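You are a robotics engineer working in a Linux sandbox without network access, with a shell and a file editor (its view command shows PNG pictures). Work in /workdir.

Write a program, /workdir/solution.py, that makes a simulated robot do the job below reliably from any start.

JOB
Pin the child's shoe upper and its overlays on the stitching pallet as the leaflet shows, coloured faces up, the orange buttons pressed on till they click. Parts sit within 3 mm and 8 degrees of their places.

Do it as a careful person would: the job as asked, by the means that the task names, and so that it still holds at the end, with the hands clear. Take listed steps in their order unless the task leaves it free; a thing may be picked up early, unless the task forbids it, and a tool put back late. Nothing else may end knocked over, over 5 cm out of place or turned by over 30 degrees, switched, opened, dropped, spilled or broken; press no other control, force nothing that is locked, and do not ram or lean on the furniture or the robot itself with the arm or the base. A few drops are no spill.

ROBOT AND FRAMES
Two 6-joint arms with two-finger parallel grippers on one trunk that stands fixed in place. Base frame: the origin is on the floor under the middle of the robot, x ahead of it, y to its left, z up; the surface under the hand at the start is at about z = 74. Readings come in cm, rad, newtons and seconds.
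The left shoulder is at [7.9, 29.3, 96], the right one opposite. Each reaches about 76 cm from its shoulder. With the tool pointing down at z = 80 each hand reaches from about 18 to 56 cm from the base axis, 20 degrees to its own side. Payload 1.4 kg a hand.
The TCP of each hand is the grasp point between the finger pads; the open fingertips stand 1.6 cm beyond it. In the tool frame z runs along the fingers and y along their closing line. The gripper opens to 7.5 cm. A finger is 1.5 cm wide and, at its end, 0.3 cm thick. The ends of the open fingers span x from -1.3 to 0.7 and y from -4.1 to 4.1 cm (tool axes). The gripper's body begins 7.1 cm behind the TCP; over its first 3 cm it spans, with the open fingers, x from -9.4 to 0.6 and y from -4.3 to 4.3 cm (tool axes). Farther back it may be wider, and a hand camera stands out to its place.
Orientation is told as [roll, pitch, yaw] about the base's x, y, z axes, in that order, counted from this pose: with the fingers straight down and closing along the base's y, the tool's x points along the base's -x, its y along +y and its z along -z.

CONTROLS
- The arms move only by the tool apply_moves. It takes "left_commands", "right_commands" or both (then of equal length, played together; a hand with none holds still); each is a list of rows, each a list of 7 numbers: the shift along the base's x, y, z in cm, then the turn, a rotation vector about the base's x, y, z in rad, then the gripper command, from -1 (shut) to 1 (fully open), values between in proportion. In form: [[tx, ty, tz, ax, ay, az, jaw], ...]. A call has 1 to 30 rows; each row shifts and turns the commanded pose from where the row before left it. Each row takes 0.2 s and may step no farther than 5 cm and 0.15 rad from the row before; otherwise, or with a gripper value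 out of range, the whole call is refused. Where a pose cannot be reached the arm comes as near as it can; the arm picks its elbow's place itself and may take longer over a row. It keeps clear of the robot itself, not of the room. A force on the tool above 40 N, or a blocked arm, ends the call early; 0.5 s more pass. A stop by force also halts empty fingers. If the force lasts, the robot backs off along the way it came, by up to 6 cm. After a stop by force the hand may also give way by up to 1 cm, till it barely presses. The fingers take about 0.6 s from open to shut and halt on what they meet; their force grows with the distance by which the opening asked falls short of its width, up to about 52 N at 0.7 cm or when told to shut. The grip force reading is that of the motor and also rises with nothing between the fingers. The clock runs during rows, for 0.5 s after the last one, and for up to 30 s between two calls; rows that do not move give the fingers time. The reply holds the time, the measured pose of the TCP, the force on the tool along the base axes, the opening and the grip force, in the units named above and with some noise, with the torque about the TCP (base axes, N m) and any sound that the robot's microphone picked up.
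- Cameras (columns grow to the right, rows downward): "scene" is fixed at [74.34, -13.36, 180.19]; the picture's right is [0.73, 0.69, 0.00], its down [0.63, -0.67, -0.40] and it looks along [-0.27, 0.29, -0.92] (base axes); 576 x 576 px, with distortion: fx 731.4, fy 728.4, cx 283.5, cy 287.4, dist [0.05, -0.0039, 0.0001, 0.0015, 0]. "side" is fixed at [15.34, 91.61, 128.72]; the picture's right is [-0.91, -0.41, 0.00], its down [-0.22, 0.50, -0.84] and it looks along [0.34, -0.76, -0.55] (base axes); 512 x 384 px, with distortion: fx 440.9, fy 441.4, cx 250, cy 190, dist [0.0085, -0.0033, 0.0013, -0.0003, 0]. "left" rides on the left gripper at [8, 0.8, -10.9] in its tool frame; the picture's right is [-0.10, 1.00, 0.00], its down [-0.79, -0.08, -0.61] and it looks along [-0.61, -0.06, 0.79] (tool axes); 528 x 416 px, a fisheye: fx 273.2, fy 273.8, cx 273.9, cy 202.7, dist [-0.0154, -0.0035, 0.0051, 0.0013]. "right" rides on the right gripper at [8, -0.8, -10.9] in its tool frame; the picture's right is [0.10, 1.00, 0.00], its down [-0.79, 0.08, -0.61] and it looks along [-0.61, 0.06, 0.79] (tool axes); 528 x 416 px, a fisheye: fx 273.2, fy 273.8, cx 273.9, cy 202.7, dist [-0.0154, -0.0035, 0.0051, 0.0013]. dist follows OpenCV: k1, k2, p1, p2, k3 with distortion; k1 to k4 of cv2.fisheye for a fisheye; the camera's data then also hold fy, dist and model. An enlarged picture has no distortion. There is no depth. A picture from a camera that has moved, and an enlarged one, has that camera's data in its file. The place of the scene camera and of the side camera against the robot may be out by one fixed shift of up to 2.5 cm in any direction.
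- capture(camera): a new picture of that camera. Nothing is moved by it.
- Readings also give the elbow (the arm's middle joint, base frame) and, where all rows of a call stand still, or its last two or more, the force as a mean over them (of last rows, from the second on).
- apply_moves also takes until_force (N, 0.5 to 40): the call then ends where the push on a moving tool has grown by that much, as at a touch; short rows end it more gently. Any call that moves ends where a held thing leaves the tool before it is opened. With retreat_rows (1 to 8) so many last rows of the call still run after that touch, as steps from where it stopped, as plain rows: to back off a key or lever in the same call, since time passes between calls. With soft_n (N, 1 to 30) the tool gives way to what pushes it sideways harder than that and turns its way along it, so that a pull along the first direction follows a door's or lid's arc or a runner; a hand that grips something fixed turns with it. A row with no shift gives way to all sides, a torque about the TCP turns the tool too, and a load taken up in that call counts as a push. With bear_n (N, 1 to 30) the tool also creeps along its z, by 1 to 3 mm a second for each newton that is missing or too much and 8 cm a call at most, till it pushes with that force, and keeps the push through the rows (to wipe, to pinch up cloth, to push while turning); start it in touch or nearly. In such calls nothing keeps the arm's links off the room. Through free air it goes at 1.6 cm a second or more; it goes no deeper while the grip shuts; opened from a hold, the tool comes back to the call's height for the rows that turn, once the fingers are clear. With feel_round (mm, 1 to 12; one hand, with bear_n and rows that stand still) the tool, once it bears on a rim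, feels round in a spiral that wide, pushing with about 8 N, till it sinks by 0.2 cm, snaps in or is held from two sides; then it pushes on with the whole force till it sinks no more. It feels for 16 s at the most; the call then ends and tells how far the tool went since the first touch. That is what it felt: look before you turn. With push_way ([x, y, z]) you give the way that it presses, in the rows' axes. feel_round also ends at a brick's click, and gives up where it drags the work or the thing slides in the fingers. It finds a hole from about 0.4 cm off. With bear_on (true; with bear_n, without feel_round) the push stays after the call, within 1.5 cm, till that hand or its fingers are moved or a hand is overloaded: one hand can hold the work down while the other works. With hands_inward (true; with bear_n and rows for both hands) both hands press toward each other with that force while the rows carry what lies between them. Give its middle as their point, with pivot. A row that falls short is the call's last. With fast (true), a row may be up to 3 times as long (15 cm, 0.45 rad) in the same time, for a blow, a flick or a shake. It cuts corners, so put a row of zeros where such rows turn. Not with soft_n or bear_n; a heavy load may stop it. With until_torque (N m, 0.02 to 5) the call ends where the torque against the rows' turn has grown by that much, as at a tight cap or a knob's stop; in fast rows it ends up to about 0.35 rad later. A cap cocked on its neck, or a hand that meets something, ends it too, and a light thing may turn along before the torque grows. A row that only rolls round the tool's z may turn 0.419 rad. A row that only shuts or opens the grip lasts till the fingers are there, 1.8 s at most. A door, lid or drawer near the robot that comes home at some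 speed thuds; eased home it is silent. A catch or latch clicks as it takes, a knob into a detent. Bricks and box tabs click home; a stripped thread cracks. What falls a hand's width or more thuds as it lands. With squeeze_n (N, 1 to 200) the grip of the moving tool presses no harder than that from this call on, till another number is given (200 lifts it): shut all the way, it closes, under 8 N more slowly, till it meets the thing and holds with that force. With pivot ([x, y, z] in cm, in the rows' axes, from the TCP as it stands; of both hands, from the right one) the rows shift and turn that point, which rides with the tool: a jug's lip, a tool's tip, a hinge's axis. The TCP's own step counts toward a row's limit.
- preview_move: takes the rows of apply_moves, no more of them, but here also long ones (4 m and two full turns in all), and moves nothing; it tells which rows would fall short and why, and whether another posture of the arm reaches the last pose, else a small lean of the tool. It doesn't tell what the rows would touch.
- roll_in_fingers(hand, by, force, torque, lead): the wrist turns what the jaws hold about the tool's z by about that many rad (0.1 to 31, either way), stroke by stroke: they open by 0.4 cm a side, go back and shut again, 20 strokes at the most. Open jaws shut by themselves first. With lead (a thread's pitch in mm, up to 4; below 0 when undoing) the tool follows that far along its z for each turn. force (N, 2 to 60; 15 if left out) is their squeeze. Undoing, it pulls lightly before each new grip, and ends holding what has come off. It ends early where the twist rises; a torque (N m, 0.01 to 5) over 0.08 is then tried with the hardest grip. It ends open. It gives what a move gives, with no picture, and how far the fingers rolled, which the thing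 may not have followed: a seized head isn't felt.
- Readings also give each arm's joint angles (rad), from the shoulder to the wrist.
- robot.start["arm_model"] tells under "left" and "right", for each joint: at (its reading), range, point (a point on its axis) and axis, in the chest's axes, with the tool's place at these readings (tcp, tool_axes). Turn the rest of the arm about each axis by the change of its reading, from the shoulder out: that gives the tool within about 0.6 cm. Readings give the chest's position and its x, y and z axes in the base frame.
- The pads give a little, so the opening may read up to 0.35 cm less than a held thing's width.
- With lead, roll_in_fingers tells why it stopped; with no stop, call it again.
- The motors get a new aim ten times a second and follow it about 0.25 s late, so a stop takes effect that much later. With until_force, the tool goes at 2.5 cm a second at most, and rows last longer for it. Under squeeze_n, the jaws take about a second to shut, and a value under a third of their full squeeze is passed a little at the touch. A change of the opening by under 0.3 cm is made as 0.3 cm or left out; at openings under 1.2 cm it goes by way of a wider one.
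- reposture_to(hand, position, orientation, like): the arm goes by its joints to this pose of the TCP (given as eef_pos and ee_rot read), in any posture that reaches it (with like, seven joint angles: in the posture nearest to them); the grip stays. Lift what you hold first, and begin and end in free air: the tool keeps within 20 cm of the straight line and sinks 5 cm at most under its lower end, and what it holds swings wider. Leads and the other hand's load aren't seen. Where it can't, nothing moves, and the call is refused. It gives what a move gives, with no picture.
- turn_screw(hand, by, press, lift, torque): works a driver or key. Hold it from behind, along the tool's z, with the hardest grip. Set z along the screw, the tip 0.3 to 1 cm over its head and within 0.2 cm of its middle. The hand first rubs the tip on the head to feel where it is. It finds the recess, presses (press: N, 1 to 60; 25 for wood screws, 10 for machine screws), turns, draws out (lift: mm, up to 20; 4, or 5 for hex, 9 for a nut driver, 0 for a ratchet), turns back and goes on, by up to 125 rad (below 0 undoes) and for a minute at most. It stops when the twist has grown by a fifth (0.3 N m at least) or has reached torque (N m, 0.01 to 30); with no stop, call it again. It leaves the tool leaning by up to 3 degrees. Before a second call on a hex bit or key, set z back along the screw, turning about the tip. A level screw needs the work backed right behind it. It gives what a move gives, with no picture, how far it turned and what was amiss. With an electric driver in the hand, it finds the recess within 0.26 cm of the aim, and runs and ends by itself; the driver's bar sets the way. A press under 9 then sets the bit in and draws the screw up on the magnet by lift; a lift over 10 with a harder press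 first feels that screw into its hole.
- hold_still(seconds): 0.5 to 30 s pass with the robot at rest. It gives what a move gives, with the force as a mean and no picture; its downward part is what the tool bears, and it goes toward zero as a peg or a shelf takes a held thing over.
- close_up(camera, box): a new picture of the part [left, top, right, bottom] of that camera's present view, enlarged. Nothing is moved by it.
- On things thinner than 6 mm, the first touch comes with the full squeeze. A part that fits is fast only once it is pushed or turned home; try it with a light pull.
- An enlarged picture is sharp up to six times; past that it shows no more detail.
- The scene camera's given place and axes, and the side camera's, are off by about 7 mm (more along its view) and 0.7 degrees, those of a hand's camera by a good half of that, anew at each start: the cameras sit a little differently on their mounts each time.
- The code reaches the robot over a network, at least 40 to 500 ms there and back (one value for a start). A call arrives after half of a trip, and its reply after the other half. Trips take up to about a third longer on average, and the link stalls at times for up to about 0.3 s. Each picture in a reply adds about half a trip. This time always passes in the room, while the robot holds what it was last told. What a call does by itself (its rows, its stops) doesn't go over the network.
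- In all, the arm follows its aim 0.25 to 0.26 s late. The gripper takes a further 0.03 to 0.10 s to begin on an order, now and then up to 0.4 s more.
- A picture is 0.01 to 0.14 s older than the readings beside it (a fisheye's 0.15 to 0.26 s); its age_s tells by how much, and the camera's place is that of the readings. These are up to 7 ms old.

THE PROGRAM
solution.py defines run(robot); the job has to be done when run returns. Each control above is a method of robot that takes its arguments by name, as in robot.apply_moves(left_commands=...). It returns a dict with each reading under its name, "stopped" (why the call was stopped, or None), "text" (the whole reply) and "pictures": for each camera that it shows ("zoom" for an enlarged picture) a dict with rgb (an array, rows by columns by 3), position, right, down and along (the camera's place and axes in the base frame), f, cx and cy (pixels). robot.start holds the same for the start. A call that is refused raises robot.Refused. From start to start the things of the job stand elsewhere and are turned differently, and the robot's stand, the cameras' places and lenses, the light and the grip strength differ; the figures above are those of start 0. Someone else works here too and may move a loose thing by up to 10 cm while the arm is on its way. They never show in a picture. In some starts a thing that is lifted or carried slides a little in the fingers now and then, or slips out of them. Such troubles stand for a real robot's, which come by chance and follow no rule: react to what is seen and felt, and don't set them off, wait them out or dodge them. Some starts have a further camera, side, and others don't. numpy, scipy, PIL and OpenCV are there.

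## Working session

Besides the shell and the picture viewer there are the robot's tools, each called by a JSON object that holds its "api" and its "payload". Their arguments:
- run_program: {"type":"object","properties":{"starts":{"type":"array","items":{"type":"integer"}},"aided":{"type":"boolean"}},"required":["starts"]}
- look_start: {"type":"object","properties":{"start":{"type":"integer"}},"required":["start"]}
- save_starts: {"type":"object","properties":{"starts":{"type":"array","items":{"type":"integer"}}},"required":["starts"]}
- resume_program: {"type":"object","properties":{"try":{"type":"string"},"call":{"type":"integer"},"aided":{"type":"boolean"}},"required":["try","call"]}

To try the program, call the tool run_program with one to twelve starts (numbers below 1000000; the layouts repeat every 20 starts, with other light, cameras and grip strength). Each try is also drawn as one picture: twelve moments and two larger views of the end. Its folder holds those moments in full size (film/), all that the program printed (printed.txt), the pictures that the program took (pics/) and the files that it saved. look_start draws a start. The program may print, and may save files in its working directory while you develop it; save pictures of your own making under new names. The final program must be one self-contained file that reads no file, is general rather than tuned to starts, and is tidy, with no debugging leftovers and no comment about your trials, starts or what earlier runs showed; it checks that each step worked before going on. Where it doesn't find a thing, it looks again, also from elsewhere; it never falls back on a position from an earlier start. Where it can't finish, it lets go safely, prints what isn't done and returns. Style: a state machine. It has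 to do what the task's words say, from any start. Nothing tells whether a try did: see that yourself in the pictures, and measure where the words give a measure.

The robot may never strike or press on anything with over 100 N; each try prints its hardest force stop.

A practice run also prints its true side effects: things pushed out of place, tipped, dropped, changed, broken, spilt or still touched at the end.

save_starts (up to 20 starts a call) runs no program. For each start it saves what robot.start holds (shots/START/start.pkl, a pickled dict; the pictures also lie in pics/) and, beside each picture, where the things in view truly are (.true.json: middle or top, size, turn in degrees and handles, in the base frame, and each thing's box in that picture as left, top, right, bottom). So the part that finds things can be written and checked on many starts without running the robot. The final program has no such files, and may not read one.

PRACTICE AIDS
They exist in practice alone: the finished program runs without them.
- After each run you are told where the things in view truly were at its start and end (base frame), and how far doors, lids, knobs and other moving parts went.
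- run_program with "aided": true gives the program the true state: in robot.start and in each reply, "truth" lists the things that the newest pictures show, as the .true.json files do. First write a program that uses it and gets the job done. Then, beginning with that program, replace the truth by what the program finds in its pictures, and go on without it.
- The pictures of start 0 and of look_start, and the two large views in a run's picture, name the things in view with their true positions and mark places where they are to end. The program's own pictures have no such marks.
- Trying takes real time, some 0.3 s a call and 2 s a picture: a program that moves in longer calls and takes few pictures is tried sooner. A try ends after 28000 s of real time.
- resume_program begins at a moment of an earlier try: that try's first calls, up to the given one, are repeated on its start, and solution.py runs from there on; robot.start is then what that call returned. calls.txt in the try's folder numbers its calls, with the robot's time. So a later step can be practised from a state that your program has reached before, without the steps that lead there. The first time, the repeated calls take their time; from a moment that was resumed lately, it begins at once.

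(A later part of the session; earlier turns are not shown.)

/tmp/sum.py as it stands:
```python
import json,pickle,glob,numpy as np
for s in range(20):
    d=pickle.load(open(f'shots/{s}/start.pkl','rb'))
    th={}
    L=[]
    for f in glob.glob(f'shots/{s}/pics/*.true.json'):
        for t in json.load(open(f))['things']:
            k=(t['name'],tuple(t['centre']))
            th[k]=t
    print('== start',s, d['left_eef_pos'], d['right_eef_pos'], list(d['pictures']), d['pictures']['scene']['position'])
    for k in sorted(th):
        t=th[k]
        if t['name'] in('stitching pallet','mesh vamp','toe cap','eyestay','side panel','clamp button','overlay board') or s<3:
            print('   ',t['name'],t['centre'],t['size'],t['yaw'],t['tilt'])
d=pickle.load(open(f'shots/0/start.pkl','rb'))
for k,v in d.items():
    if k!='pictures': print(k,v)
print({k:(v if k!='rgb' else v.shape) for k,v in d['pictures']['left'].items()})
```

```bash
cd /workdir; sed -n 1,290p src/job.py
```

```text
# ---------------------------------------------------------------- the job

BENCH, BENCH_SPAN = (47.0, 10.0), (28.0, 50.0)  # the middle and half the size of the area that is searched
KIT_RADIUS = 44.0  # things farther from the pallet belong to other work
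TOP = {VAMP: 2.1, TOE_CAP: 1.85, EYESTAY: 1.85, PANEL: 1.85, BUTTON: 1.33}  # above the table, as laid out
LYING = [0.7, 0.7, 0.7, 0.035, 0.035, 0.1]  # slacks of a fit: a level part, a tilted one, one in the scene picture
ASKEW = [0.7, 0.7, 0.7, 0.25, 0.25, 0.25]
FROM_AFAR = [0.5, 0.5, 0.3, 0.01, 0.01, 0.1]
NUDGES = [(0.0, 0.0), (0.0, 0.0), (-0.14, 0.0), (0.14, 0.0), (0.0, 0.13), (0.0, -0.13)]  # aims at the pins, in turn
ROUNDS = 28  # of looking and planning, for one part
HARDEST_PRESS = 18.0  # newtons, on a button
SAG = 0.13  # how far the soft arm sinks while the fingers shut


class Job:
    """A state machine: each state is a method that does one step, checks it and returns the next state."""

    def __init__(self, robot):
        self.robot = robot
        self.scene = Camera(robot, "scene")
        self.hands = [Hand(robot, side) for side in ("left", "right")]
        self.parked = set()
        self.todo = [(kind, seat) for kind, seats in STAGES for seat in seats]
        self.pinned = []
        self.pallet = self.hand = self.held = None

    def run(self, state):
        while state:
            say(state.__name__)
            try:
                state = state()
            except (Blocked, self.robot.Refused) as reason:
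                print(f"{state.__name__} was stopped: {reason}")
                say("STOPPED", reason)
                state = self.after_stop(state)

    def after_stop(self, state):
        if state in (self.finish, self.let_go):
            return None if state == self.finish else self.survey
        if not self.holding or state == self.set_down:
            return self.failed(self.let_go)
        if self.kind is BUTTON and self.hand.clicked and state != self.release:
            return self.release
        return self.set_down if state in (self.put_back, self.lay) else self.put_back

    def failed(self, state):
        """Makes the present hold less attractive for the next plan."""
        if self.hold:
            self.hold.cost += 1.0
        self.failures += 1
        return state

    def tired(self):
        """Counts a round of work on the present part; tells whether there have been too many."""
        self.rounds += 1
        return self.rounds > ROUNDS

    @property
    def holding(self):
        return self.held is not None and self.hand.gap > 1.0

    @property
    def kind(self):
        return self.todo[0][0]

    @property
    def seats(self):
        return [seat for kind, seat in self.todo if kind is self.kind]

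    def park(self, hand):
        if hand not in self.parked:
            heading = math.copysign(1.45, hand.chain.base[1])
            spot = hand.chain.base + 27 * np.array([math.cos(heading), math.sin(heading), 0])
            hand.travel(pose(tool_turn(0.6 * heading, 0), (*spot[:2], TABLE + 23)), TABLE + 14, 4.5)
            self.parked.add(hand)

    def use(self, hand):
        for other in self.hands:
            if other is not hand:
                self.park(other)
        self.parked.discard(hand)
        self.hand = hand

    # ---- finding things

    def recognise(self, eye, wide, fit):
        """Checks a level fit of the present part in an enlarged picture, against tilted ones if it is poor."""
        marks, guess = fit.marks, fit.guess
        views = eye.sharpen(wide, fit, self.kind)
        if fit.share() < 0.8:
            level = [fit, Fit(views, marks, guess, fit.slack, 0.15)]
            starts = [guess @ pose(turn(r), p) for r in [(0, 0, 0), (0.25, 0, 0), (-0.25, 0, 0), (0, 0.25, 0), (0, -0.25, 0)]
                      for p in [(0, 0, 0), (0.8, 0, 0), (-0.8, 0, 0), (0, 0.8, 0), (0, -0.8, 0)]]
            tilted = sorted((Fit([wide], marks, T, ASKEW, 0.8) for T in starts), key=Fit.share)[-5:]
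            for rival in tilted:
                rival.refine(views, 0.25)
            say("  rivals", np.array([f.share() for f in level + tilted]))
            fit = max(level + tilted, key=lambda f: f.share() + 0.08 * (f in level))
        return fit, views

    def spot(self, eye, wide, middle, span, wanted, shunned=()):
        """The places of parts of the present kind, not yet pinned, that a picture shows and an enlarged one confirms."""
        kind = self.kind
        tops = {TOP[kind]} if eye is self.scene else {kind.thick, max(TOP[kind], kind.thick + 1.4)}
        slack = FROM_AFAR if eye is self.scene else LYING
        tried = [self.pallet @ seat for done, seat in self.pinned if done is kind] + list(shunned)
        fits = [Fit([wide], kind.marks, inverse(eye.camera) @ T, slack, 0.7) for top in tops
                for T in search(wide, eye.camera, kind, (*middle, TABLE + top), span, wanted + len(tried) + 2)
                if apart(T, self.pallet) < KIT_RADIUS]
        places = []
        for fit in sorted(fits, key=Fit.share, reverse=True):
            if len(places) < wanted and fit.share() > 0.2 and not any(kind.covers(T, eye.camera @ fit.pose) for T in tried):
                fit, views = self.recognise(eye, wide, fit)
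                seen = button_pose(eye.camera, views, fit) if kind is BUTTON else fit.pose if fit.share() > 0.6 else None
                place = eye.camera @ (fit.pose if seen is None else seen)
                say(" spot", kind.name, place[:3, 3], "%.0f" % np.degrees(yaw_of(place)), "tilt %.0f" % np.degrees(tilt_of(place)), "%.2f" % fit.share(), fit=fit)
                settled = self.on_bench(place) if eye is self.scene else place
                if seen is not None and not any(kind.covers(T, place) for T in tried) and not (eye is self.scene and self.printed(settled)):
                    places.append(settled)
                tried.append(place)
        return places

    def printed(self, place):
        """Whether what looks like a button is far from both the bare table and the pallet, as the leaflet's are."""
        say("  away %.1f" % self.table.distance(place[:3, 3]), PALLET.covers(self.pallet, place))
        return self.kind is BUTTON and self.table.distance(place[:3, 3]) > 5.0 and not PALLET.covers(self.pallet, place)

    def on_bench(self, place):
        """A place seen from afar, moved along the line of sight to a height at which the part can lie."""
        middle, half = carry(place, self.kind.middle), self.kind.thick / 2
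        sight = middle - self.scene.camera[:3, 3]
        height = np.clip(middle[2], TABLE + half, TABLE + TOP[self.kind] + 0.8 - half)
        return rested(shifted(place, sight * (height - middle[2]) / sight[2]))

    def survey_pallet(self, wide):
        """Finds the pallet in the scene picture and lays the frame of the work by it."""
        slack = [1.0, 1.0, 2.0, 0.02, 0.02, 0.05]
        fit = max((Fit([wide], PALLET.marks, inverse(wide.place) @ T, slack, 1.0)
                   for T in search(wide, wide.place, PALLET, (*BENCH, TABLE + 1), BENCH_SPAN, 3)), key=Fit.share, default=None)
        if not fit:
            return False
        views = self.scene.sharpen(wide, fit, PALLET)
        sight = unit(fit.pose[:3, 3])
        fit = max((Fit(views, PALLET.marks, shifted(fit.pose, k * sight), slack, 0.2) for k in (0, -1, 1, -2, 2)), key=Fit.share)
        seen = fit.pose
        say(" scene pallet", (wide.place @ seen)[:3, 3], "%.2f" % fit.share(), fit=fit)
        if fit.share() < 0.5:
            return False
        if self.pallet is None:
            lines = [Fit(views[1:], [PRINTED_LINE], T, [0.2, 0.2, 0.2, 0.005, 0.005, 0.01], 0.3) for T in PALLET.alike(seen)]
            say(" lines", [round(f.share(), 2) for f in lines])
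            seen = max(lines, key=Fit.share).guess
        else:
            seen = PALLET.nearest_alike(seen, inverse(wide.place) @ self.pallet)
        self.pallet = flat_pose(*(wide.place @ seen)[:2, 3], TABLE + 1, yaw_of(wide.place @ seen))
        self.scene.camera = self.pallet @ inverse(seen)
        return True

    def see_pallet(self, views):
        """Measures the pallet with the working hand's camera; tells whether it was seen."""
        hand = self.hand
        marks = [PALLET.edge, PIN_TIPS, PINNED_VAMP if self.pinned else PRINTED_LINE]
        if self.holding and self.kind is BUTTON and self.seat is not None:
            views = views + self.pin_views(views[0])
        fit = measure_pallet(hand, views, self.pallet, marks)
        if fit:
            hand.anchor(fit.pose, self.pallet)
            self.pallet = hand.camera @ fit.pose
        return fit is not None

    def pin_views(self, wide):
        """Enlarged pictures of the nearest pins to the left and to the right of the held part."""
        hand = self.hand
        nearest = PIN_TIPS.points[np.argsort(np.linalg.norm(PINS - self.target[:2, 3], axis=1))]
        pins = carry(inverse(hand.camera) @ self.pallet, nearest)
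        pins = pins[wide.shows(wide.project(pins), 8)]
        left = carry(hand.mount, pins)[:, 1] < 0
        views = [hand.zoom(wide, pins[side][:3]) for side in (left, ~left) if side.any()]
        self.mask(views, inverse(hand.mount) @ self.held)
        return views

    def mask(self, views, seen):
        for view, rim in itertools.product(views, self.kind.rims):
            view.hide(carry(seen, rim), 0.08)

    def track(self, guess):
        """The present part near a guess, in the camera's frame, or None; and the pictures."""
        hand, kind = self.hand, self.kind
        wide, guess = hand.look(), inverse(hand.camera) @ guess
        fit, views = self.recognise(hand, wide, Fit([wide], kind.marks, guess, LYING, 0.5))
        say(" part", (hand.camera @ fit.pose)[:3, 3], "tilt", np.degrees((hand.camera @ fit.pose)[:2, 2]).round(1), "moved", hand.camera[:3, :3] @ (fit.pose - guess)[:3, 3], [fit.agreeing([m]) for m in kind.marks], fit=fit)
        if fit.share() < 0.5:
            return None, views
        seen = kind.nearest_alike(fit.pose, guess)
        self.mask(views, seen)
        return seen, views

    def see_held(self):
        """Measures how the part sits in the fingers; gives the pictures, or None if it is not seen there."""
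        hand = self.hand
        seen, views = self.track(hand.tool @ self.held) if self.holding else (None, None)
        if seen is None:
            return None
        self.held = hand.mount @ seen
        return views

    def overhang(self):
        """How far the finger tips reach below the held part."""
        return -self.kind.thick - self.hold.tips(inverse(self.held))[:, 2].min()

    def offsets(self, place):
        """How far each hole is beside its pin, and how high above the pin's tip."""
        holes = carry(inverse(self.pallet) @ place, self.kind.holes)
        miss = (holes - carry(self.target, self.kind.holes))[:, :2]
        say(" miss", miss[np.argmax(np.linalg.norm(miss, axis=1))], "mean", miss.mean(axis=0), "z", holes[:, 2].min().round(2), holes[:, 2].max().round(2))
        return miss, holes[:, 2] - PIN_HEIGHT

    def lies_on_seat(self):
        """Looks whether the present part lies flat on a seat, and ticks that seat off.

        The toe cap's outer edge merges with the vamp's, so it is measured less closely.
        """
        beside, above = (0.5, 0.75) if self.kind is TOE_CAP else (0.3, 0.45)
        seen, views = self.track(self.place)
        if seen is None or not self.see_pallet(views):
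            return False
        self.place = self.hand.camera @ seen
        local = inverse(self.pallet) @ self.place
        for seat in self.seats:
            off = carry(local, self.kind.holes) - carry(self.kind.nearest_alike(seat, local), self.kind.holes)
            say(" seat", off.mean(axis=0), "%.2f %.2f" % (np.linalg.norm(off[:, :2], axis=1).max(), off[:, 2].max()))
            if np.linalg.norm(off[:, :2], axis=1).max() < beside and off[:, 2].max() < above:
                self.tick_off(seat)
                return True
        return False

    def tick_off(self, seat):
        say("PINNED", self.kind.name)
        self.pinned.append((self.kind, seat))
        self.todo = [step for step in self.todo if step[1] is not seat]

    def over_pins(self, height, nudge=(0.0, 0.0)):
        """The tool pose that has the held part's holes this far above the pins' tips."""
        kind, tool = self.kind, inverse(self.held)
        seat = self.pallet @ shifted(self.target, (*nudge, PIN_HEIGHT + kind.thick + height - self.target[2, 3]))
        if kind is BUTTON:
            seat = kind.nearest_alike(seat, seat @ self.hold.tool @ self.held)
        if self.hand.room(seat @ self.tilt @ tool) < 0.6:
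            self.tilt = self.hold.tilts(seat[None], tool)[0][0]
        return seat @ self.tilt @ tool

    def in_sight(self, along, across):
        """A shift on the pallet, given along and across the camera's line of sight."""
        x, y = unit((inverse(self.pallet) @ self.hand.tool - inverse(self.pallet) @ self.hand.camera)[:2, 3])
        return np.array([along * x - across * y, along * y + across * x])

    # ---- states: looking and planning

    def begin_part(self):
        if not self.todo:
            return self.finish
        self.holds, self.hold = holds_of(self.hands, self.kind), None
        self.rounds, self.failures, self.missed, self.deeper = 0, 0, [], 0.0
        return self.survey

    def survey(self):
        if self.tired():
            return self.finish
        for hand in self.hands:
            self.park(hand)
        wide = self.scene.look()
        if not self.survey_pallet(wide):
            return self.survey
        border = carry(self.pallet, at_height(spread(1.13 * PALLET.outline, 1.0)[0], 0))
        self.table = BareTable(wide, self.scene.camera, TABLE, border)
        self.places = self.spot(self.scene, wide, BENCH, BENCH_SPAN, len(self.seats), self.missed)
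        if not all(hand.anchored for hand in self.hands):
            return self.study
        return self.plan if self.places else self.scan

    def look_from(self, hand, heading, radius, height, lean=0.1):
        self.use(hand)
        hand.jaw = 1.0
        spot = hand.chain.base + radius * np.array([math.cos(heading), math.sin(heading), 0])
        hand.travel(pose(tool_turn(heading, lean), (*spot[:2], TABLE + height)), TABLE + 14, 4.5)
        if not hand.calibrated:
            hand.calibrate(hand.look())
            say(" mount", hand.calibrated, hand.mount[:3, 3])
```

```bash
cd /workdir; sed -n 290,570p src/job.py
```

```text
            say(" mount", hand.calibrated, hand.mount[:3, 3])
        return hand.look()

    def study(self):
        """Each hand measures its camera's mount on its fingers, and its readings on the pallet."""
        for hand in reversed(self.hands):
            if not hand.anchored:
                x, y = (self.pallet[:3, 3] - hand.chain.base)[:2]
                lean = np.interp(math.hypot(x, y), [48, 70], [0.1, 0.5])
                radius = min(math.hypot(x, y), 48) + 16 * lean - 2 - self.rounds % 8
                heading = math.atan2(y, x) + 0.08 * (self.rounds % 3 - 1)
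                wide = self.look_from(hand, heading, radius, 12 + 10 * lean, lean)
                close = hand.zoom(wide, carry(inverse(hand.camera) @ self.pallet, PALLET.rims[0]))
                if not (hand.calibrated and self.see_pallet([wide, close])):
                    return self.survey
                say(" bias", hand.bias, np.degrees(turn_vector(hand.level)))
        return self.plan if self.places else self.scan

    def scan(self):
        """Looks for the next part with the hands' cameras."""
        for hand in self.hands:
            for heading, radius in itertools.product((0.0, -0.5, 0.5), (44, 26)):
                wide = self.look_from(hand, heading * np.sign(hand.chain.base[1]), radius, 15)
                self.places = self.spot(hand, wide, carry(hand.tool, (0, 0, 15))[:2], 15, len(self.seats), self.missed)
                if self.places:
                    return self.plan
        self.missed = []
        self.rounds += ROUNDS // 4
        return self.survey

    def resting_spots(self):
        """Where the present part can be put down for a new grip, and what each hold costs there."""
        kind = self.kind
        if kind is VAMP:
            place = self.places[0]
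            return np.array([turned_about(place, place[:3, 3], (0, 0, angle)) for angle in np.arange(0.3, 6.1, 0.15)]), 0.0
        spots = self.table.spots(kind, TABLE + kind.thick, self.pallet[:2, 3] * [1, 0.5] - [8, 0], 24)
        clear = np.array([self.table.room(carry_all(spots, hold.fingers)) > 0.4 for hold in self.holds])
        return spots, np.where(clear, 1.5 / np.clip(self.table.room(carry_all(spots, kind.rims[0])), 0.25, 2.0), NEVER)

    def askew(self, place):
        return tilt_of(place) > (0.65 if self.kind is BUTTON else 0.15)

    def next_move(self):
        """A tilted overlay is tried in turn with fingers that follow its tilt and with level ones."""
        kind, flat = self.kind, [place for place in self.places if not self.askew(place)]
        if not flat and kind is BUTTON:
            return tipping_move(self.hands, self.places[0], self.pallet, self.table, self.resting_spots()[0])
        task = kind, self.holds, flat or self.places, self.seats, self.pallet
        move = cheapest_move(*task)
        if move.cost >= REGRIP + 4:
            move = cheapest_move(*task, *self.resting_spots())
        if not flat and kind is not VAMP and (move.cost >= NEVER or self.failures % 2):
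            level = fetching_move(kind, self.holds, self.places[0], self.seats, self.pallet, *self.resting_spots())
            return level if level.cost < NEVER else move
        return move

    def plan(self):
        if self.tired():
            return self.finish
        move = self.next_move()
        if move.cost >= NEVER:
            print(f"The {self.kind.name} or its place is out of reach.")
            self.missed.append(move.place)
            self.rounds += ROUNDS // 7
            return self.survey
        say(" move", self.kind.name, move.hold.hand.name, "lean", move.hold.lean, "width", move.hold.width, "cost %.1f" % move.cost, move.place[:2, 3], "->", move.goal[:2, 3], move.seat is not None)
        _, self.place, self.hold, self.goal, self.seat = move
        self.target = inverse(self.pallet) @ self.goal
        return self.reach

    # ---- states: taking a part

    def reach(self):
        hand, kind = self.hold.hand, self.kind
        self.use(hand)
        hand.jaw = 1.0
        hand.travel(hand.eased(raised(self.place @ self.hold.tool, HOVER)), TABLE + 11, 4.5)
        found = self.spot(hand, hand.look(), self.place[:2, 3], 3.0, 1)
        if not found:
            self.missed.append(self.place)
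            hand.anchored = False
            return self.failed(self.survey)
        planned, self.place = self.place, kind.nearest_alike(found[0], self.place)
        if kind is not BUTTON and PALLET.covers(self.pallet, self.place) and self.lies_on_seat():
            return self.begin_part
        before, now = self.hold.crowding(np.array([planned, self.place]), self.pallet)
        if now > before or self.askew(inverse(planned) @ self.place) or hand.room(hand.eased(self.place @ self.hold.tool)) < 0.1:
            self.places = [self.place]
            return self.plan
        return self.straddle

    def straddle(self):
        """Brings the open fingers down on both sides of the part."""
        hand, hold = self.hand, self.hold
        hand.jaw = min(1.0, 2 * (hold.width + (1.0 if self.deeper > 0 else 1.5)) / OPEN - 1)
        spare = SAG if self.kind not in (VAMP, BUTTON) and self.place[2, 3] > TABLE + 1.0 else 0.0
        for step in range(5):
            hand.go(raised(hand.eased(self.place @ hold.tool), hold.dip + 0.7))
            lying = self.kind is BUTTON or tilt_of(self.place) < 0.07
            seen, _ = self.track(rested(self.place) if lying else self.place)
            if seen is None:
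                break
            self.place = hand.camera @ seen
            off = hold.tips(hand.tool) - hold.tips(self.place @ hold.tool)
            say("  off", off.mean(axis=0), off[1] - off[0])
            if np.linalg.norm(off[:, :2], axis=1).max() < 0.25 + 0.05 * step and np.ptp(off[:, 2]) < 0.1 + 0.05 * step:
                hand.sink(off[:, 2].mean() + self.deeper - spare, pushes=2)
                off = (hold.tips(hand.tool) - hold.tips(self.place @ hold.tool)).mean(axis=0)
                say(" at grip", off, hand.force)
                if abs(off @ hand.tool[:3, 1]) < 0.3 + 0.08 * step and off[2] < 0.6 + spare:
                    return self.pinch
                hand.rise(hold.dip)
        return self.failed(self.let_go)

    def pinch(self):
        """Shuts the fingers and checks the grip before the part is lifted."""
        hand = self.hand
        self.held, hand.clicked = inverse(hand.tool) @ self.place, False
        hand.open_to(0, squeeze=20)
        say(" gap", hand.gap, "width", self.hold.width)
        pinning = self.seat is not None
        if abs(hand.gap - self.hold.width) > 0.45 or pinning and not self.see_held():
            self.deeper = min(self.deeper + 0.12, 0.3)
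            return self.failed(self.let_go)
        say(" overhang %.2f" % self.overhang())
        if pinning and self.overhang() > self.hold.overhang:
            self.deeper = max(self.deeper - 0.15, -0.3)
            return self.let_go
        return self.lift

    def lift(self):
        self.hand.rise(2.0)
        self.attempt, self.tilt = 0, np.eye(4)
        if not self.see_held() and not self.holding:
            return self.failed(self.let_go)
        return self.lay if self.seat is None else self.bring

    def put_back(self):
        """Gives up this grip: the part goes onto the table or, failing that, back where it came from."""
        self.hand.rise(2.0)
        self.goal = self.place
        if self.kind is not VAMP and self.seat is not None:
            spots, awkward = self.resting_spots()
            costs = self.hold.strain(spots) + awkward[self.holds.index(self.hold)]
            if np.min(costs, initial=NEVER) < NEVER:
                self.goal = spots[np.argmin(costs)]
        return self.failed(self.lay)

    def lay(self):
        """Carries the part to where it is to be put down and taken anew."""
        hand = self.hand
        goal = self.goal @ inverse(self.held)
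        hand.travel(hand.eased(raised(goal, 3.0)), goal[2, 3] + (3.0 if self.kind is VAMP else 5.2), 2.5)
        views = self.see_held()
        if views:
            self.see_pallet(views)
        if self.holding:
            hand.go(hand.eased(raised(self.goal @ inverse(self.held), 1.0)))
        return self.set_down

    def set_down(self):
        if self.holding:
            self.hand.feel_down((self.hand.tool @ self.held - self.goal)[2, 3] + (0.1 if self.kind is VAMP else 1.3))
        say(" laid", (self.hand.tool @ self.held - self.goal)[:3, 3], self.hand.force)
        return self.let_go

    def let_go(self):
        """Opens the fingers where they are and lifts them clear."""
        if self.held is not None:
            self.held = None
            self.hand.open_to(max(self.hand.gap + 1.0, self.hold.width + 0.8))
        if self.hand:
            self.hand.rise(3.0)
        return self.survey

    # ---- states: pinning it

    def bring(self):
        goal = self.over_pins(2.0)
        self.hand.travel(goal, max(goal[2, 3] + 0.8, self.hand.tool[2, 3]), 2.5)
        return self.align

    def align(self):
        """Steers the holes over the pins by the hand's camera."""
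        hand, nudge, blind = self.hand, self.in_sight(*NUDGES[self.attempt]), 0
        for step in range(10):
            views = self.see_held()
            if not self.holding:
                return self.let_go
            if not (views and self.see_pallet(views)):
                blind += 1
                if blind > 3:
                    break
                hand.go(self.over_pins(1.0 + 0.7 * blind, self.in_sight(*[(1.5, 0.0), (-1.0, 2.0), (-1.0, -2.0)][blind - 1])))
                continue
            miss, heights = self.offsets(hand.tool @ self.held)
            if np.linalg.norm(miss - nudge, axis=1).max() < 0.075 + 0.01 * step and heights.min() < 0.55:
                return self.lower
            close = heights.min() < 1.4
            goal = self.over_pins(0.25 + np.ptp(heights) / 2 if close else 0.8, nudge)
            if hand.room(goal) < 0.0 or self.overhang() > self.hold.overhang + 0.1:
                break
            if close and apart(goal, hand.tool) < 2.0:
                hand.steer(goal, carry(self.held, self.kind.holes), 0.055)
            else:
                hand.travel(goal, goal[2, 3] + 2.0, 2.5)
        return self.put_back

    def lower(self):
        hand = self.hand
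        hand.sink(self.offsets(hand.tool @ self.held)[1].mean() + 0.55)
        say(" force", hand.force)
        if self.kind is BUTTON and hand.clicked:
            return self.release
        views = self.see_held()
        if not self.holding:
            return self.release
        if views:
            self.see_pallet(views)
        miss, heights = self.offsets(hand.tool @ self.held)
        if heights.max() < -0.17 and np.linalg.norm(miss, axis=1).max() < (0.45 if heights.max() < -0.35 else 0.25):
            return self.press if self.kind is BUTTON else self.release
        return self.lift_off

    def lift_off(self):
        self.hand.rise(1.3)
        self.attempt += 1
        return self.align if self.attempt < len(NUDGES) else self.put_back

    def press(self):
        """Pushes the button on, a little harder each time, till it is heard to click."""
        hand = self.hand
        hand.open_to(0, squeeze=200)
        pushed = 0.0
        while not hand.clicked and pushed < 4.5 and np.linalg.norm(hand.force) < HARDEST_PRESS and self.holding:
            hand.swing(-0.7, 0.35)
            pushed += 0.7
            say(" pressed", pushed, hand.tool[:3, 3], hand.force, hand.clicked)
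        hand.swing(pushed, 0.7)
        say(" eased", hand.tool[:3, 3], hand.force)
        return self.release if hand.clicked or not self.holding else self.check_press

    def check_press(self):
        """A button that has not clicked is home only if it is seen to have got there."""
        views = self.see_held()
        if views and self.see_pallet(views):
            miss, heights = self.offsets(self.hand.tool @ self.held)
            self.hand.clicked = np.linalg.norm(miss) < 0.3 and heights[0] < LAYER - PIN_HEIGHT + 0.1
        return self.release if self.hand.clicked else self.lift_off

    def release(self):
        """Lets the part slide down its pins and checks that it lies on its seat."""
        hand = self.hand
        self.held, self.place = None, self.pallet @ self.target
        hand.open_to(self.hold.width + 0.8)
        hand.rise(3.0)
        if self.kind is BUTTON and hand.clicked:
            self.tick_off(self.seat)
        elif self.kind is BUTTON or not self.lies_on_seat():
            return self.failed(self.survey)
        return self.begin_part

    def finish(self):
        for kind, _ in self.todo:
            print(f"Not done: the {kind.name} is not pinned.")
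        for hand in self.hands:
            self.park(hand)


def run(robot):
    job = Job(robot)
    job.run(job.begin_part)
```

```bash
cd /workdir; cat src/hand.py; cat src/dev.py; cat tools/drop.py tools/res.py tools/tr.sh
```

```text
# ---------------------------------------------------------------- one arm with its gripper and camera

OPEN = 7.5
FINGER_CORNER = np.array([0.65, 0.0, 1.6])
FINGER_FACE = pose(np.array([[0.0, 0, 1], [1, 0, 0], [0, 1, 0]]), (0.65, 0, 0))
RUN_UP = np.array([0.012, 0.034, 0.034, -0.055, 0.012, 0.016])
SWING = np.array([0, 1, 0, -1, 0, 0])
BULK, BULK_RADII = np.array([(8.0, 0, -10.9), (0, 0, -9.0), (-9.4, 0, -9.0)]), np.array([2.9, 6.3, 6.3])
TRUNK_FRONT, TRUNK_SIDE = 15.7, 46.0


def finger_marks(gap):
    marks = []
    for line, step in (([(1.38, -2.7), (0.843, -1.38)], 0.1), ([(0.75, -1.1), (0.323, 1.4)], 0.1),
                       ([(0.2, 1.6), (0.08, 1.6)], 0.03)):
        line = np.array(line) + [gap / 2, 0]
        marks += [Edge(side, 0, 0, dark, step, 0.08, closed=False) for side in (line, (line * [-1, 1])[::-1])]
    return marks


def gripper_solids(gap):
    """The gripper's body and convex slices of both fingers, as corners in the tool's frame."""
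    z = np.array([1.6, 0.2, -1.2, -2.7, -4.2, -5.7, -7.2])
    outer = gap / 2 + np.interp(-z, [-1.6, 1.2, 2.7, 7.2], [0.3, 0.77, 1.38, 3.5])
    far = -0.55 - 0.9 * (1.6 - z)
    cuts = np.array([[(0.65, o, h), (0.65, gap / 2, h), (f, gap / 2, h)] for h, o, f in zip(z, outer, far)])
    body = np.array(list(itertools.product((0.6, -9.4), (-5.2, 5.2), (-6.0, -10.0))))
    return [body] + [np.vstack(cuts[k:k + 2]) * [1, side, 1] for k in range(len(z) - 1) for side in (-1, 1)]


class Blocked(Exception):
    """A move was stopped or fell short."""


class Hand(Camera):
    """Moves are given as true tool poses; the readings' tilt and shift and the joints' friction are allowed for."""

    def __init__(self, robot, side):
        super().__init__(robot, side)
        self.chain = Chain(robot.start["arm_model"][side], np.array(robot.start["chest position"]))
        self.clicked = False
        self.note(robot.start)
        self.aim, self.jaw, self.lags = self.read, 1.0, [np.zeros(6)]
        self.level, self.bias = np.eye(3), np.zeros(3)
        self.field = View(robot.start["pictures"][side])
        self.mount = inverse(self.read) @ self.field.place
        for corners in gripper_solids(2.0):
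            self.field.hide_solid(carry(inverse(self.mount), corners), 0.4)
        self.calibrated = self.anchored = False

    def note(self, reply):
        self.read = pose(Rotation.from_euler("xyz", reply[self.name + "_ee_rot"]).as_matrix() @ TOOL_DOWN,
                         reply[self.name + "_eef_pos"])
        self.gap, self.force = reply[self.name + "_finger_gap"], reply[self.name + "_force"]
        self.clicked |= any(sound in str(reply.get("heard")) for sound in ("snap", "click"))

    @property
    def tool(self):
        return pose(self.level @ self.read[:3, :3], self.read[:3, 3] - self.bias)

    @property
    def camera(self):
        return self.tool @ self.mount

    def as_read(self, T):
        T = T.copy()
        T[..., :3, :3] = self.level.T @ T[..., :3, :3]
        T[..., :3, 3] += self.bias
        return T

    def joints(self, T):
        return self.chain.solve(T)[0]

    def room(self, T):
        return self.chain.margin(self.as_read(T))

    def clearance(self, tools):
        """For each low tool pose, how far the hand and its camera stay from the trunk."""
        x, y, _ = np.moveaxis(carry_all(self.as_read(tools), BULK), -1, 0)
        return (np.maximum(x - TRUNK_FRONT, np.abs(y) - TRUNK_SIDE) - BULK_RADII).min(axis=-1)

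    # ---- moving

    def play(self, poses, **options):
        """Takes the commanded pose through `poses`, a row each; tells whether all were within reach."""
        rows = [[*map(float, b[:3, 3] - a[:3, 3]), *map(float, turn_vector(b[:3, :3] @ a[:3, :3].T)), self.jaw]
                for a, b in zip([self.aim] + poses, poses)]
        for first in range(0, len(rows), 30):
            reply = self.robot.apply_moves(**{self.name + "_commands": rows[first:first + 30]}, **options)
            self.note(reply)
            if reply["stopped"] or "out of reach" in reply["text"]:
                say("SHORT", [l for l in reply["text"].split("\n") if "out of reach" in l])
                self.aim = self.read
                if reply["stopped"] or np.linalg.norm((poses[-1] - self.read)[:3, 3]) > 2.0:
                    raise Blocked(reply["stopped"] or "the pose is out of reach")
                return False
        self.aim = poses[-1]
        return True

    def settle(self):
        """Waits till the arm has stopped swaying."""
        for _ in range(5):
            before = self.read
            self.note(self.robot.hold_still(seconds=0.5))
            if np.linalg.norm((self.read - before)[:3, 3]) < 0.03:
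                return

    def between(self, a, b, pace):
        """Poses from a to b that swing with the joints, at a steadily changing height."""
        qa, qb = self.joints(a), self.joints(b)
        length = np.linalg.norm(b[:3, 3] - a[:3, 3])
        for count in itertools.count(max(1, math.ceil(length / pace))):
            poses = [self.chain.tool(qa + (qb - qa) * k / count) for k in range(1, count)] + [b]
            for k, T in enumerate(poses[:-1], 1):
                T[2, 3] = a[2, 3] + (b[2, 3] - a[2, 3]) * k / count
            steps = [inverse(p) @ q for p, q in zip([a] + poses, poses)]
            if all(np.linalg.norm(s[:3, 3]) < 4.8 and np.linalg.norm(turn_vector(s[:3, :3])) < 0.14 for s in steps):
                return poses

    def through(self, stops, pace):
        return [T for a, b in zip([self.aim] + stops, stops) for T in self.between(a, b, pace)]

    def go(self, goal, via=(), pace=3.5):
        """A move through free air. It ends with the same short run-up every time, so that each joint
        stops on the same side of its friction and of its play, and notes how far the joints then trail."""
        again = np.linalg.norm((goal - self.tool)[:3, 3]) < 2.0
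        end = self.joints(self.as_read(goal)) + np.mean(self.lags, axis=0)
        run_up = [self.chain.tool(end - self.chain.signs * RUN_UP * part) for part in (1, 1, 0.65, 0.35, 0.15, 0.04, 0)]
        reached = self.play(self.through([self.as_read(T) for T in via] + run_up[:1], pace) + run_up[1:])
        self.settle()
        if reached:
            self.lags = (self.lags[-3:] if again else []) + [end - self.joints(self.read)]

    def steer(self, goal, points, within):
        """Repeats a move till the readings put these points of the tool's frame where the goal has them."""
        for again in range(5):
            self.go(goal)
            off = carry(self.tool, points) - carry(goal, points)
            say("  steer", off.mean(axis=0), "%.2f" % np.linalg.norm(off[:, :2], axis=1).max())
            if np.linalg.norm(off[:, :2], axis=1).max() < within * (1 + 0.2 * again) and np.abs(off[:, 2]).max() < 0.25:
                return

    def swing(self, height, pace):
        """Shifts the commanded pose up or down with the elbow at rest, so that its friction plays no part."""
        q, way = self.joints(self.aim), self.chain.signs * SWING
        rate = (self.chain.tool(q + 0.01 * way) - self.chain.tool(q))[2, 3] / 0.01
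        self.play(self.through([self.chain.tool(q + way * height / rate)], pace))
        self.settle()

    def sink(self, depth, pushes=1):
        """Goes on down from where `go` ended, into touch if need be."""
        goal = self.read[2, 3] - depth
        for _ in range(pushes):
            if self.read[2, 3] > goal + 0.15:
                self.swing(goal - self.read[2, 3], 0.25)

    def feel_down(self, depth):
        """Goes down in short steps till the tool stops following, by about `depth` at the most."""
        floor, before = self.read[2, 3] - depth, math.inf
        while floor + 0.1 < self.read[2, 3] < before - 0.2:
            before = self.read[2, 3]
            self.swing(-0.45, 0.25)

    def rise(self, height):
        goal = self.read[2, 3] + height
        for _ in range(3):
            if self.read[2, 3] < goal - 0.3:
                self.swing(goal + 0.5 - min(self.read[2, 3], self.aim[2, 3]), 0.8)

    def travel(self, goal, height, pace=3.5):
        """Up to `height`, across, and down to the goal."""
        here = self.tool
        far = apart(goal, here) > 2 or np.linalg.norm(turn_vector(goal[:3, :3] @ here[:3, :3].T)) > 0.3
        self.go(goal, [self.eased(raised(T, height - T[2, 3]), most=0.3) for T in (here, goal) if far and T[2, 3] < height - 0.5], pace)

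    def eased(self, T, most=0.08):
        """The pose, leant outwards by no more than `most` radians if the arm falls short of it."""
        axis = unit(np.cross(T[:3, 3] - self.chain.base, UP))
        options = [turned_about(T, T[:3, 3], axis * angle) for angle in np.arange(0, most + 0.001, 0.005)]
        return options[np.argmax(np.minimum(self.room(np.array(options)), 0.35))]

    def open_to(self, gap, squeeze=None):
        self.jaw = float(np.clip(2 * gap / OPEN - 1, -1, 1))
        self.play([self.aim], **({"squeeze_n": squeeze} if squeeze else {}))

    # ---- looking

    def view(self, reply):
        view = super().view(reply)
        view.bare = view.copy()
        for corners in gripper_solids(self.gap):
            view.hide_solid(carry(inverse(self.mount), corners), 0.06 if self.calibrated else 0.5)
        return view

    def sees(self, tools, points):
        """For each tool pose, how many of the points the camera has in sight beside nearly shut fingers."""
        return self.field.shows(self.field.project(carry_all(np.linalg.inv(tools @ self.mount), points)), 15).sum(axis=-1)

    def calibrate(self, wide):
        """Finds how the camera sits on the hand from the outline of the open fingers."""
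        marks, guess = finger_marks(self.gap), inverse(self.mount) @ FINGER_FACE
        slack = [1.0, 1.0, 1.0, 0.002, 0.002, 0.002]
        fit = max((Fit([wide.bare], marks, guess @ pose(p=shift), slack, 0.7)
                   for shift in itertools.product((-0.8, 0, 0.8), (-0.8, 0.8), (-0.8, 0.8))), key=Fit.share)
        close = self.zoom(wide, carry(fit.pose, np.vstack([m.points for m in marks])))
        fit.refine([wide.bare, close.bare], 0.1)
        if fit.share() > 0.8:
            self.mount, self.calibrated = FINGER_FACE @ inverse(fit.pose), True

    def anchor(self, seen, place):
        """Corrects the readings by a level thing at a known place, which the camera sees at the pose `seen`.

        A large difference in plan is taken to mean that the thing has been moved.
        """
        self.level = turn(np.cross((self.camera @ seen)[:3, 2], UP)) @ self.level
        twist = yaw_of(place @ inverse(self.camera @ seen))
        if not self.anchored and abs(twist) < 0.15:
            self.level = turn([0, 0, twist]) @ self.level
        off = (self.camera @ seen - place)[:3, 3]
        unmoved = np.linalg.norm(off[:2]) < 2.5 if self.anchored else np.linalg.norm((self.bias + off)[:2]) < 6.5
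        self.bias = self.bias + off * (1 if unmoved else UP)
        self.anchored = True


import pickle, time, traceback, io, zlib, base64
np.set_printoptions(precision=2, suppress=True, linewidth=200)
DEV = {"log": [], "t": 0.0, "lines": [], "hook": None, "states": [], "job": None, "base": 0, "resume": None, "until": None}
KINDS = [PALLET, VAMP, TOE_CAP, EYESTAY, PANEL, BUTTON]
class _P(pickle.Pickler):
    def persistent_id(s, o):
        if isinstance(o, Kind): return KINDS.index(o)
        if isinstance(o, Recorder): return "robot"
    def reducer_override(s, o):
        if type(o) is View: return (_make, ('View',), dict(o.__dict__, rgb=None))
        if type(o) in (Job, Hand, Camera, Chain, Hold, LevelHold, TippingHold, BareTable): return (_make, (type(o).__name__,), o.__dict__)
        if o is _make: return (eval, ("__import__('builtins')._dev_make",))
        return NotImplemented
def _make(name): return object.__new__(globals()[name])
import builtins; builtins._dev_make = _make
def dump_job(job):
    j = copy.copy(job)
    f = io.BytesIO(); _P(f).dump(j); return zlib.compress(f.getvalue())
def load_job(b, robot):
    u = pickle.Unpickler(io.BytesIO(zlib.decompress(b))); u.persistent_load = lambda k: robot if k == "robot" else KINDS[k]
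    j = u.load()
    for h in j.hands:
        if h.name + "_ee_rot" in robot.start: h.note(robot.start)
    return j
class Done(BaseException): pass
def say(*a, fit=None):
    line = "%3d %5.1f " % (DEV["base"] + len(DEV["log"]), DEV["t"]) + " ".join(str(x) for x in a)
    DEV["lines"].append(line)
    if len(a) == 1 and DEV["job"] and hasattr(Job, str(a[0])):
        try: DEV["states"].append((DEV["base"] + len(DEV["log"]), a[0], dump_job(DEV["job"])))
        except Exception as e: DEV["lines"].append("nodump %r" % e)
    if DEV["hook"]: DEV["hook"](line, fit)
    if len(DEV["log"]) > DEV.get("most", 1300) and "Traceback" not in line: print("dev: call cap"); raise Done()
    if DEV["until"] and DEV["until"](line): raise Done()
class Recorder:
    def __init__(s, robot):
        s._r = robot; s.Refused = robot.Refused; s.start = robot.start
        DEV["start"] = s._pack(robot.start)
    def _pack(s, r):
        r = dict(r)
        r["pictures"] = {k: dict(p, rgb=cv2.imencode(".jpg", p["rgb"][..., ::-1], [cv2.IMWRITE_JPEG_QUALITY, 97, cv2.IMWRITE_JPEG_SAMPLING_FACTOR, cv2.IMWRITE_JPEG_SAMPLING_FACTOR_444])[1]) for k, p in r.get("pictures", {}).items()}
        return r
    def __getattr__(s, name):
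        def call(**k):
            r = getattr(s._r, name)(**k)
            DEV["t"] = r.get("t", DEV["t"]); DEV["log"].append((name, k, s._pack(r)))
            return r
        return call
def run(robot):
    try:
        rec = Recorder(robot)
        if DEV["resume"]:
            DEV["base"], state, blob = DEV["resume"]
            job = DEV["job"] = load_job(base64.b64decode(blob), rec)
            job.run(getattr(job, state))
        else:
            job = DEV["job"] = Job(rec)
            job.run(job.begin_part)
    except Done:
        pass
    except Exception:
        traceback.print_exc(); say(traceback.format_exc(), "")
    finally:
        pickle.dump((DEV["start"], DEV["log"]), open("rec.pkl", "wb"))
        pickle.dump(DEV["states"], open("states.pkl", "wb"))
        open("trace.txt", "w").write("\n".join(DEV["lines"]) + "\n")

DROPS = {}
_bring, _lay = Job.bring, Job.lay
def _drop(self, goal, height):
    hand = self.hand
    key = len(self.pinned)
    if DROPS.get(key, 0) >= 1: return False
    DROPS[key] = DROPS.get(key, 0) + 1
    rng = np.random.default_rng(int(abs(hand.read[0, 3]) * 1e4) + key)
    poses = hand.between(hand.eased(raised(hand.tool, height - hand.tool[2, 3]), 0.3), hand.eased(raised(goal, height - goal[2, 3]), 0.3), 1.0)
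    T = poses[int(rng.uniform(0.0, 0.95) * len(poses))]
    hand.travel(T, height, 2.5)
    say("move DROP", self.kind.name, (inverse(self.pallet) @ hand.tool @ self.held)[:3, 3])
    hand.open_to(hand.gap + 1.5)
    self.rounds, self.failures = 0, 0
    return True
def bring(self):
    goal = self.over_pins(2.0)
    return self.failed(self.let_go) if _drop(self, goal, max(goal[2, 3] + 0.8, self.hand.tool[2, 3])) else _bring(self)
def lay(self):
    goal = self.goal @ inverse(self.held)
    return self.failed(self.let_go) if self.seat is None and self.kind is not VAMP and _drop(self, goal, goal[2, 3] + 5.2) else _lay(self)
Job.bring, Job.lay = bring, lay
DEV["most"] = 2200
# res.py RUN call [until-substring] [most]: builds solution.py to resume at the state that began at that call
import sys,pickle,base64,os
states=pickle.load(open(f'/workdir/runs/{sys.argv[1]}/states.pkl','rb'))
n0,name,blob=[s for s in states if s[0]==int(sys.argv[2])][-1]
until=sys.argv[3] if len(sys.argv)>3 else None
open('/tmp/res.py','w').write(f'\nDEV["resume"]=({n0},{name!r},{base64.b64encode(blob)!r})\nDEV["most"]={sys.argv[4] if len(sys.argv)>4 else 400}\n'+(f'DEV["until"]=lambda l: {until!r} in l\n' if until else ''))
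os.system('/workdir/tools/build.sh /tmp/res.py '+os.environ.get('X','')); print(n0,name)
#!/bin/bash
# tr.sh RUN from to [grep]
awk -v a=$2 -v b=$3 '$1+0>=a && $1+0<=b && $2 ~ /^[0-9.]+$/ {$2=""; print}' /workdir/runs/$1/trace.txt | grep -E "${4:-.}" | sed 's/\[ /[/g; s/ \]/]/g' | cut -c1-170
```

```bash
cd /workdir; cat tools/held.py; cat tools/replay.py; cat tools/sum.py; cat /tmp/x.py; cat src/kin.py | head -70; ls runs | tail -30
```

```text
from lib import *
import cv2
g=load('kin','vision','shapes','hand','plan','job','dev'); globals().update({k:v for k,v in g.items() if k not in('load','run')})
g['say']=lambda *a,**k:None
un=lambda r: dict(r,pictures={k:dict(p,rgb=cv2.imdecode(p['rgb'],1)[...,::-1].copy()) for k,p in r['pictures'].items()})
class R: start={}
def variants(views,guess,marks,pen):
    wide=views[0]
    fit=Fit([wide],marks,guess,LYING,0.5); fit.refine(views,max(0.15,4/wide.scale(fit.pose[:3,3])))
    if fit.share()<0.8 or (pen and np.linalg.norm(fit.change[:3])>0.5):
        rival=Fit(views,marks,guess,LYING,0.15)
        fit=max([fit,rival],key=lambda f:f.share()-pen*np.linalg.norm(f.change[:3]))
    return fit
VAR={'old':(BUTTON.marks,0),'pen':(BUTTON.marks,0.1)}
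for s in (0.5,0.8): VAR['s%.1f'%s]=([Drum(0.996,1.33,0.15,orange,0.2,s)],0.1)
tot={k:[] for k in VAR}
for run in sys.argv[1:]:
    st,log=pickle.load(open(f'runs/{run}/rec.pkl','rb')); states=pickle.load(open(f'runs/{run}/states.pkl','rb'))
    for k,(n,name,blob) in enumerate(states):
        if name!='lift': continue
        job=load_job(blob,R)
        if job.kind is not BUTTON or job.seat is None: continue
        end=next((m for m,nm,_ in states[k:] if nm in('lower','let_go','put_back')),None)
        if end is None: continue
        hand=job.hand; pairs=[i for i in range(n-2,end) if log[i][0]=='capture' and log[i+1][0]=='close_up'][:7]
        if len(pairs)<4: continue
        V=[[hand.view(un(log[i+d][2])) for d in (0,1)] for i in pairs]
        line='%s %d l%d'%(run[-3:],n,job.hold.lean)
        for key,(marks,pen) in VAR.items():
            guess=inverse(hand.mount)@job.held; d=[];sh=[]
            for views in V:
                fit=variants(views,guess,marks,pen)
                if fit.share()>=0.5: guess=BUTTON.nearest_alike(fit.pose,guess)
                d.append(np.linalg.norm(carry(guess,BUTTON.holes)[0])); sh.append(fit.share())
            d=np.array(d); tot[key].append(d[1:].std()); line+=' | %s %.2f sd %.2f sh %.2f'%(key,np.median(d[2:]),d[1:].std(),min(sh))
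        print(line,flush=True)
print({k:(np.median(v).round(3),np.mean(v).round(3)) for k,v in tot.items()})
# replay.py RUN call [call..] : re-run the recorded try from the state before the first call, drawing the fits made at these calls
from lib import *
import cv2,base64
from mont import mont
run=sys.argv[1]; want=list(map(int,sys.argv[2:]))
g={}; exec(compile(open(os.environ.get('SRC',f'runs/{run}/solution.py')).read(),'solution.py','exec'),g)
st,log=pickle.load(open(f'runs/{run}/rec.pkl','rb')); states=pickle.load(open(f'runs/{run}/states.pkl','rb')); base=states[0][0]
un=lambda r: dict(r,pictures={k:dict(p,rgb=cv2.imdecode(p['rgb'],1)[...,::-1].copy()) for k,p in r['pictures'].items()})
n0,name,blob=[s for s in states if s[0]<want[0]][-1]
class Stop(Exception): pass
class R:
    Refused=Stop
    def __init__(s): s.i=n0-base; s.start=un(log[s.i-1][2] if s.i else st)
    def __getattr__(s,name):
        def call(**k):
            if s.i+base>=want[-1]: raise g['Done']()
            n,_,r=log[s.i]; s.i+=1
            if n!=name: print('diverged at',s.i+base,n,name); raise g['Done']()
            return un(r)
        return call
ims=[]
def hook(l,f):
    if int(l.split()[0]) in want:
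        print(l[:200])
        if f is not None and os.environ.get('W','') in l:
            for v in {id(m.view.rgb):m.view for _,m in f.matches}.values(): ims.append(draw(g,f,v))
g['DEV'].update(hook=hook,resume=(n0,name,base64.b64encode(blob)))
os.makedirs('/tmp/fk',exist_ok=True); os.chdir('/tmp/fk'); g['run'](R())
if ims: mont(ims,'/tmp/m.png',min(len(ims),int(os.environ.get('C',4))),float(os.environ.get('S',0.9)))
# one line per cycle
import sys,re
for run in sys.argv[1:]:
    print('==',run); cur=''; n=0
    for l in open(f'/workdir/runs/{run}/trace.txt'):
        m=re.match(r'\s*(\d+)\s+([\d.]+) (.*)',l)
        if not m: continue
        c,t,x=m.groups(); x=x.strip()
        if x.startswith('move'):
            if cur: print(cur)
            w=x.split(); cur='%s %s'%(c,re.sub(r'\s+',' ',x[5:]).replace(' lean ','').replace('width','w').replace('cost','c').replace('True','').replace('False','REST'))
            cur=re.sub(r'(\d)\.\d+(?=[ \]])',lambda m:m.group(0)[:3],cur)
        elif x in('straddle','pinch','check_press','lift','align','lower','press','release','lay','put_back','let_go','scan','finish','fetch','inspect','tamp','upend','push'): cur+=' '+x[:2].upper()+('' if x in('straddle','pinch','align','lower','release','lift') else x[2].upper()); n=0
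        elif x.startswith('miss') or x.startswith('off'): cur+='.'
        elif x.startswith('SHORT'): cur+='!'
        elif x.startswith('STOPPED'): cur+=' STOP@'+c
        elif x.startswith('PINNED'): cur+=' ok'
        elif x.startswith('Traceback'): cur+=' CRASH'
    print(cur)
DEV["resume"]=(344,)+DEV["resume"][1:]
_load=load_job
def load_job(b,robot):
    j=_load(b,robot)
    for h in j.hands: h.aim=h.read
    j.parked=set(j.hands); j.failures=0
    return j
"""Pins a shoe upper and its overlays on the stitching pallet and presses the three buttons on.

The order is the leaflet's: vamp, toe cap, eyestays, side panels, buttons. `Job` is the state machine; each part goes

    survey -> plan -> reach -> straddle -> pinch -> lift -> bring -> align -> lower (-> press) -> release,

by way of the table (lay -> set_down -> let_go) where no single grip reaches from the part to its pins.
Things are found and measured by fitting their outlines to the pictures. Lengths are in cm, angles in radians
unless they are a grip's heading or lean, and poses are 4 x 4 matrices.
"""

import collections
import copy
import itertools
import math

import cv2
import numpy as np
from scipy.ndimage import gaussian_filter1d
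from scipy.spatial.transform import Rotation

UP = np.array([0.0, 0.0, 1.0])
TOOL_DOWN = np.diag([-1.0, 1.0, -1.0])


# ---------------------------------------------------------------- rigid poses

def unit(v):
    return v / np.linalg.norm(v, axis=-1, keepdims=True)


def turn(vector):
    return cv2.Rodrigues(np.asarray(vector, float))[0]


def turn_vector(R):
    return Rotation.from_matrix(R).as_rotvec()


def pose(R=None, p=(0.0, 0.0, 0.0)):
    T = np.eye(4)
    if R is not None:
        T[:3, :3] = R
    T[:3, 3] = p
    return T


def flat_pose(x, y, z, yaw):
    return pose(turn([0, 0, yaw]), (x, y, z))


def inverse(T):
    return pose(T[:3, :3].T, -T[:3, :3].T @ T[:3, 3])


def carry(T, points):
    return np.asarray(points, float) @ T[:3, :3].T + T[:3, 3]


def carry_all(poses, points):
    return points @ np.swapaxes(poses[:, :3, :3], 1, 2) + poses[:, None, :3, 3]


def shifted(T, shift):
    return pose(p=shift) @ T


def raised(T, height):
    return shifted(T, (0.0, 0.0, height))

018_start216
018_start217
018_start218
018_start219
018_start230
018_start232
018_start234
018_start237
019_start240
019_start241
019_start242
019_start243
019_start244
019_start245
019_start246
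019_start247
019_start248
019_start249
019_start250
019_start251
020_start242
020_start247
021_start247
022_start247
023_start301
023_start304
023_start307
023_start311
023_start313
023_start316
```

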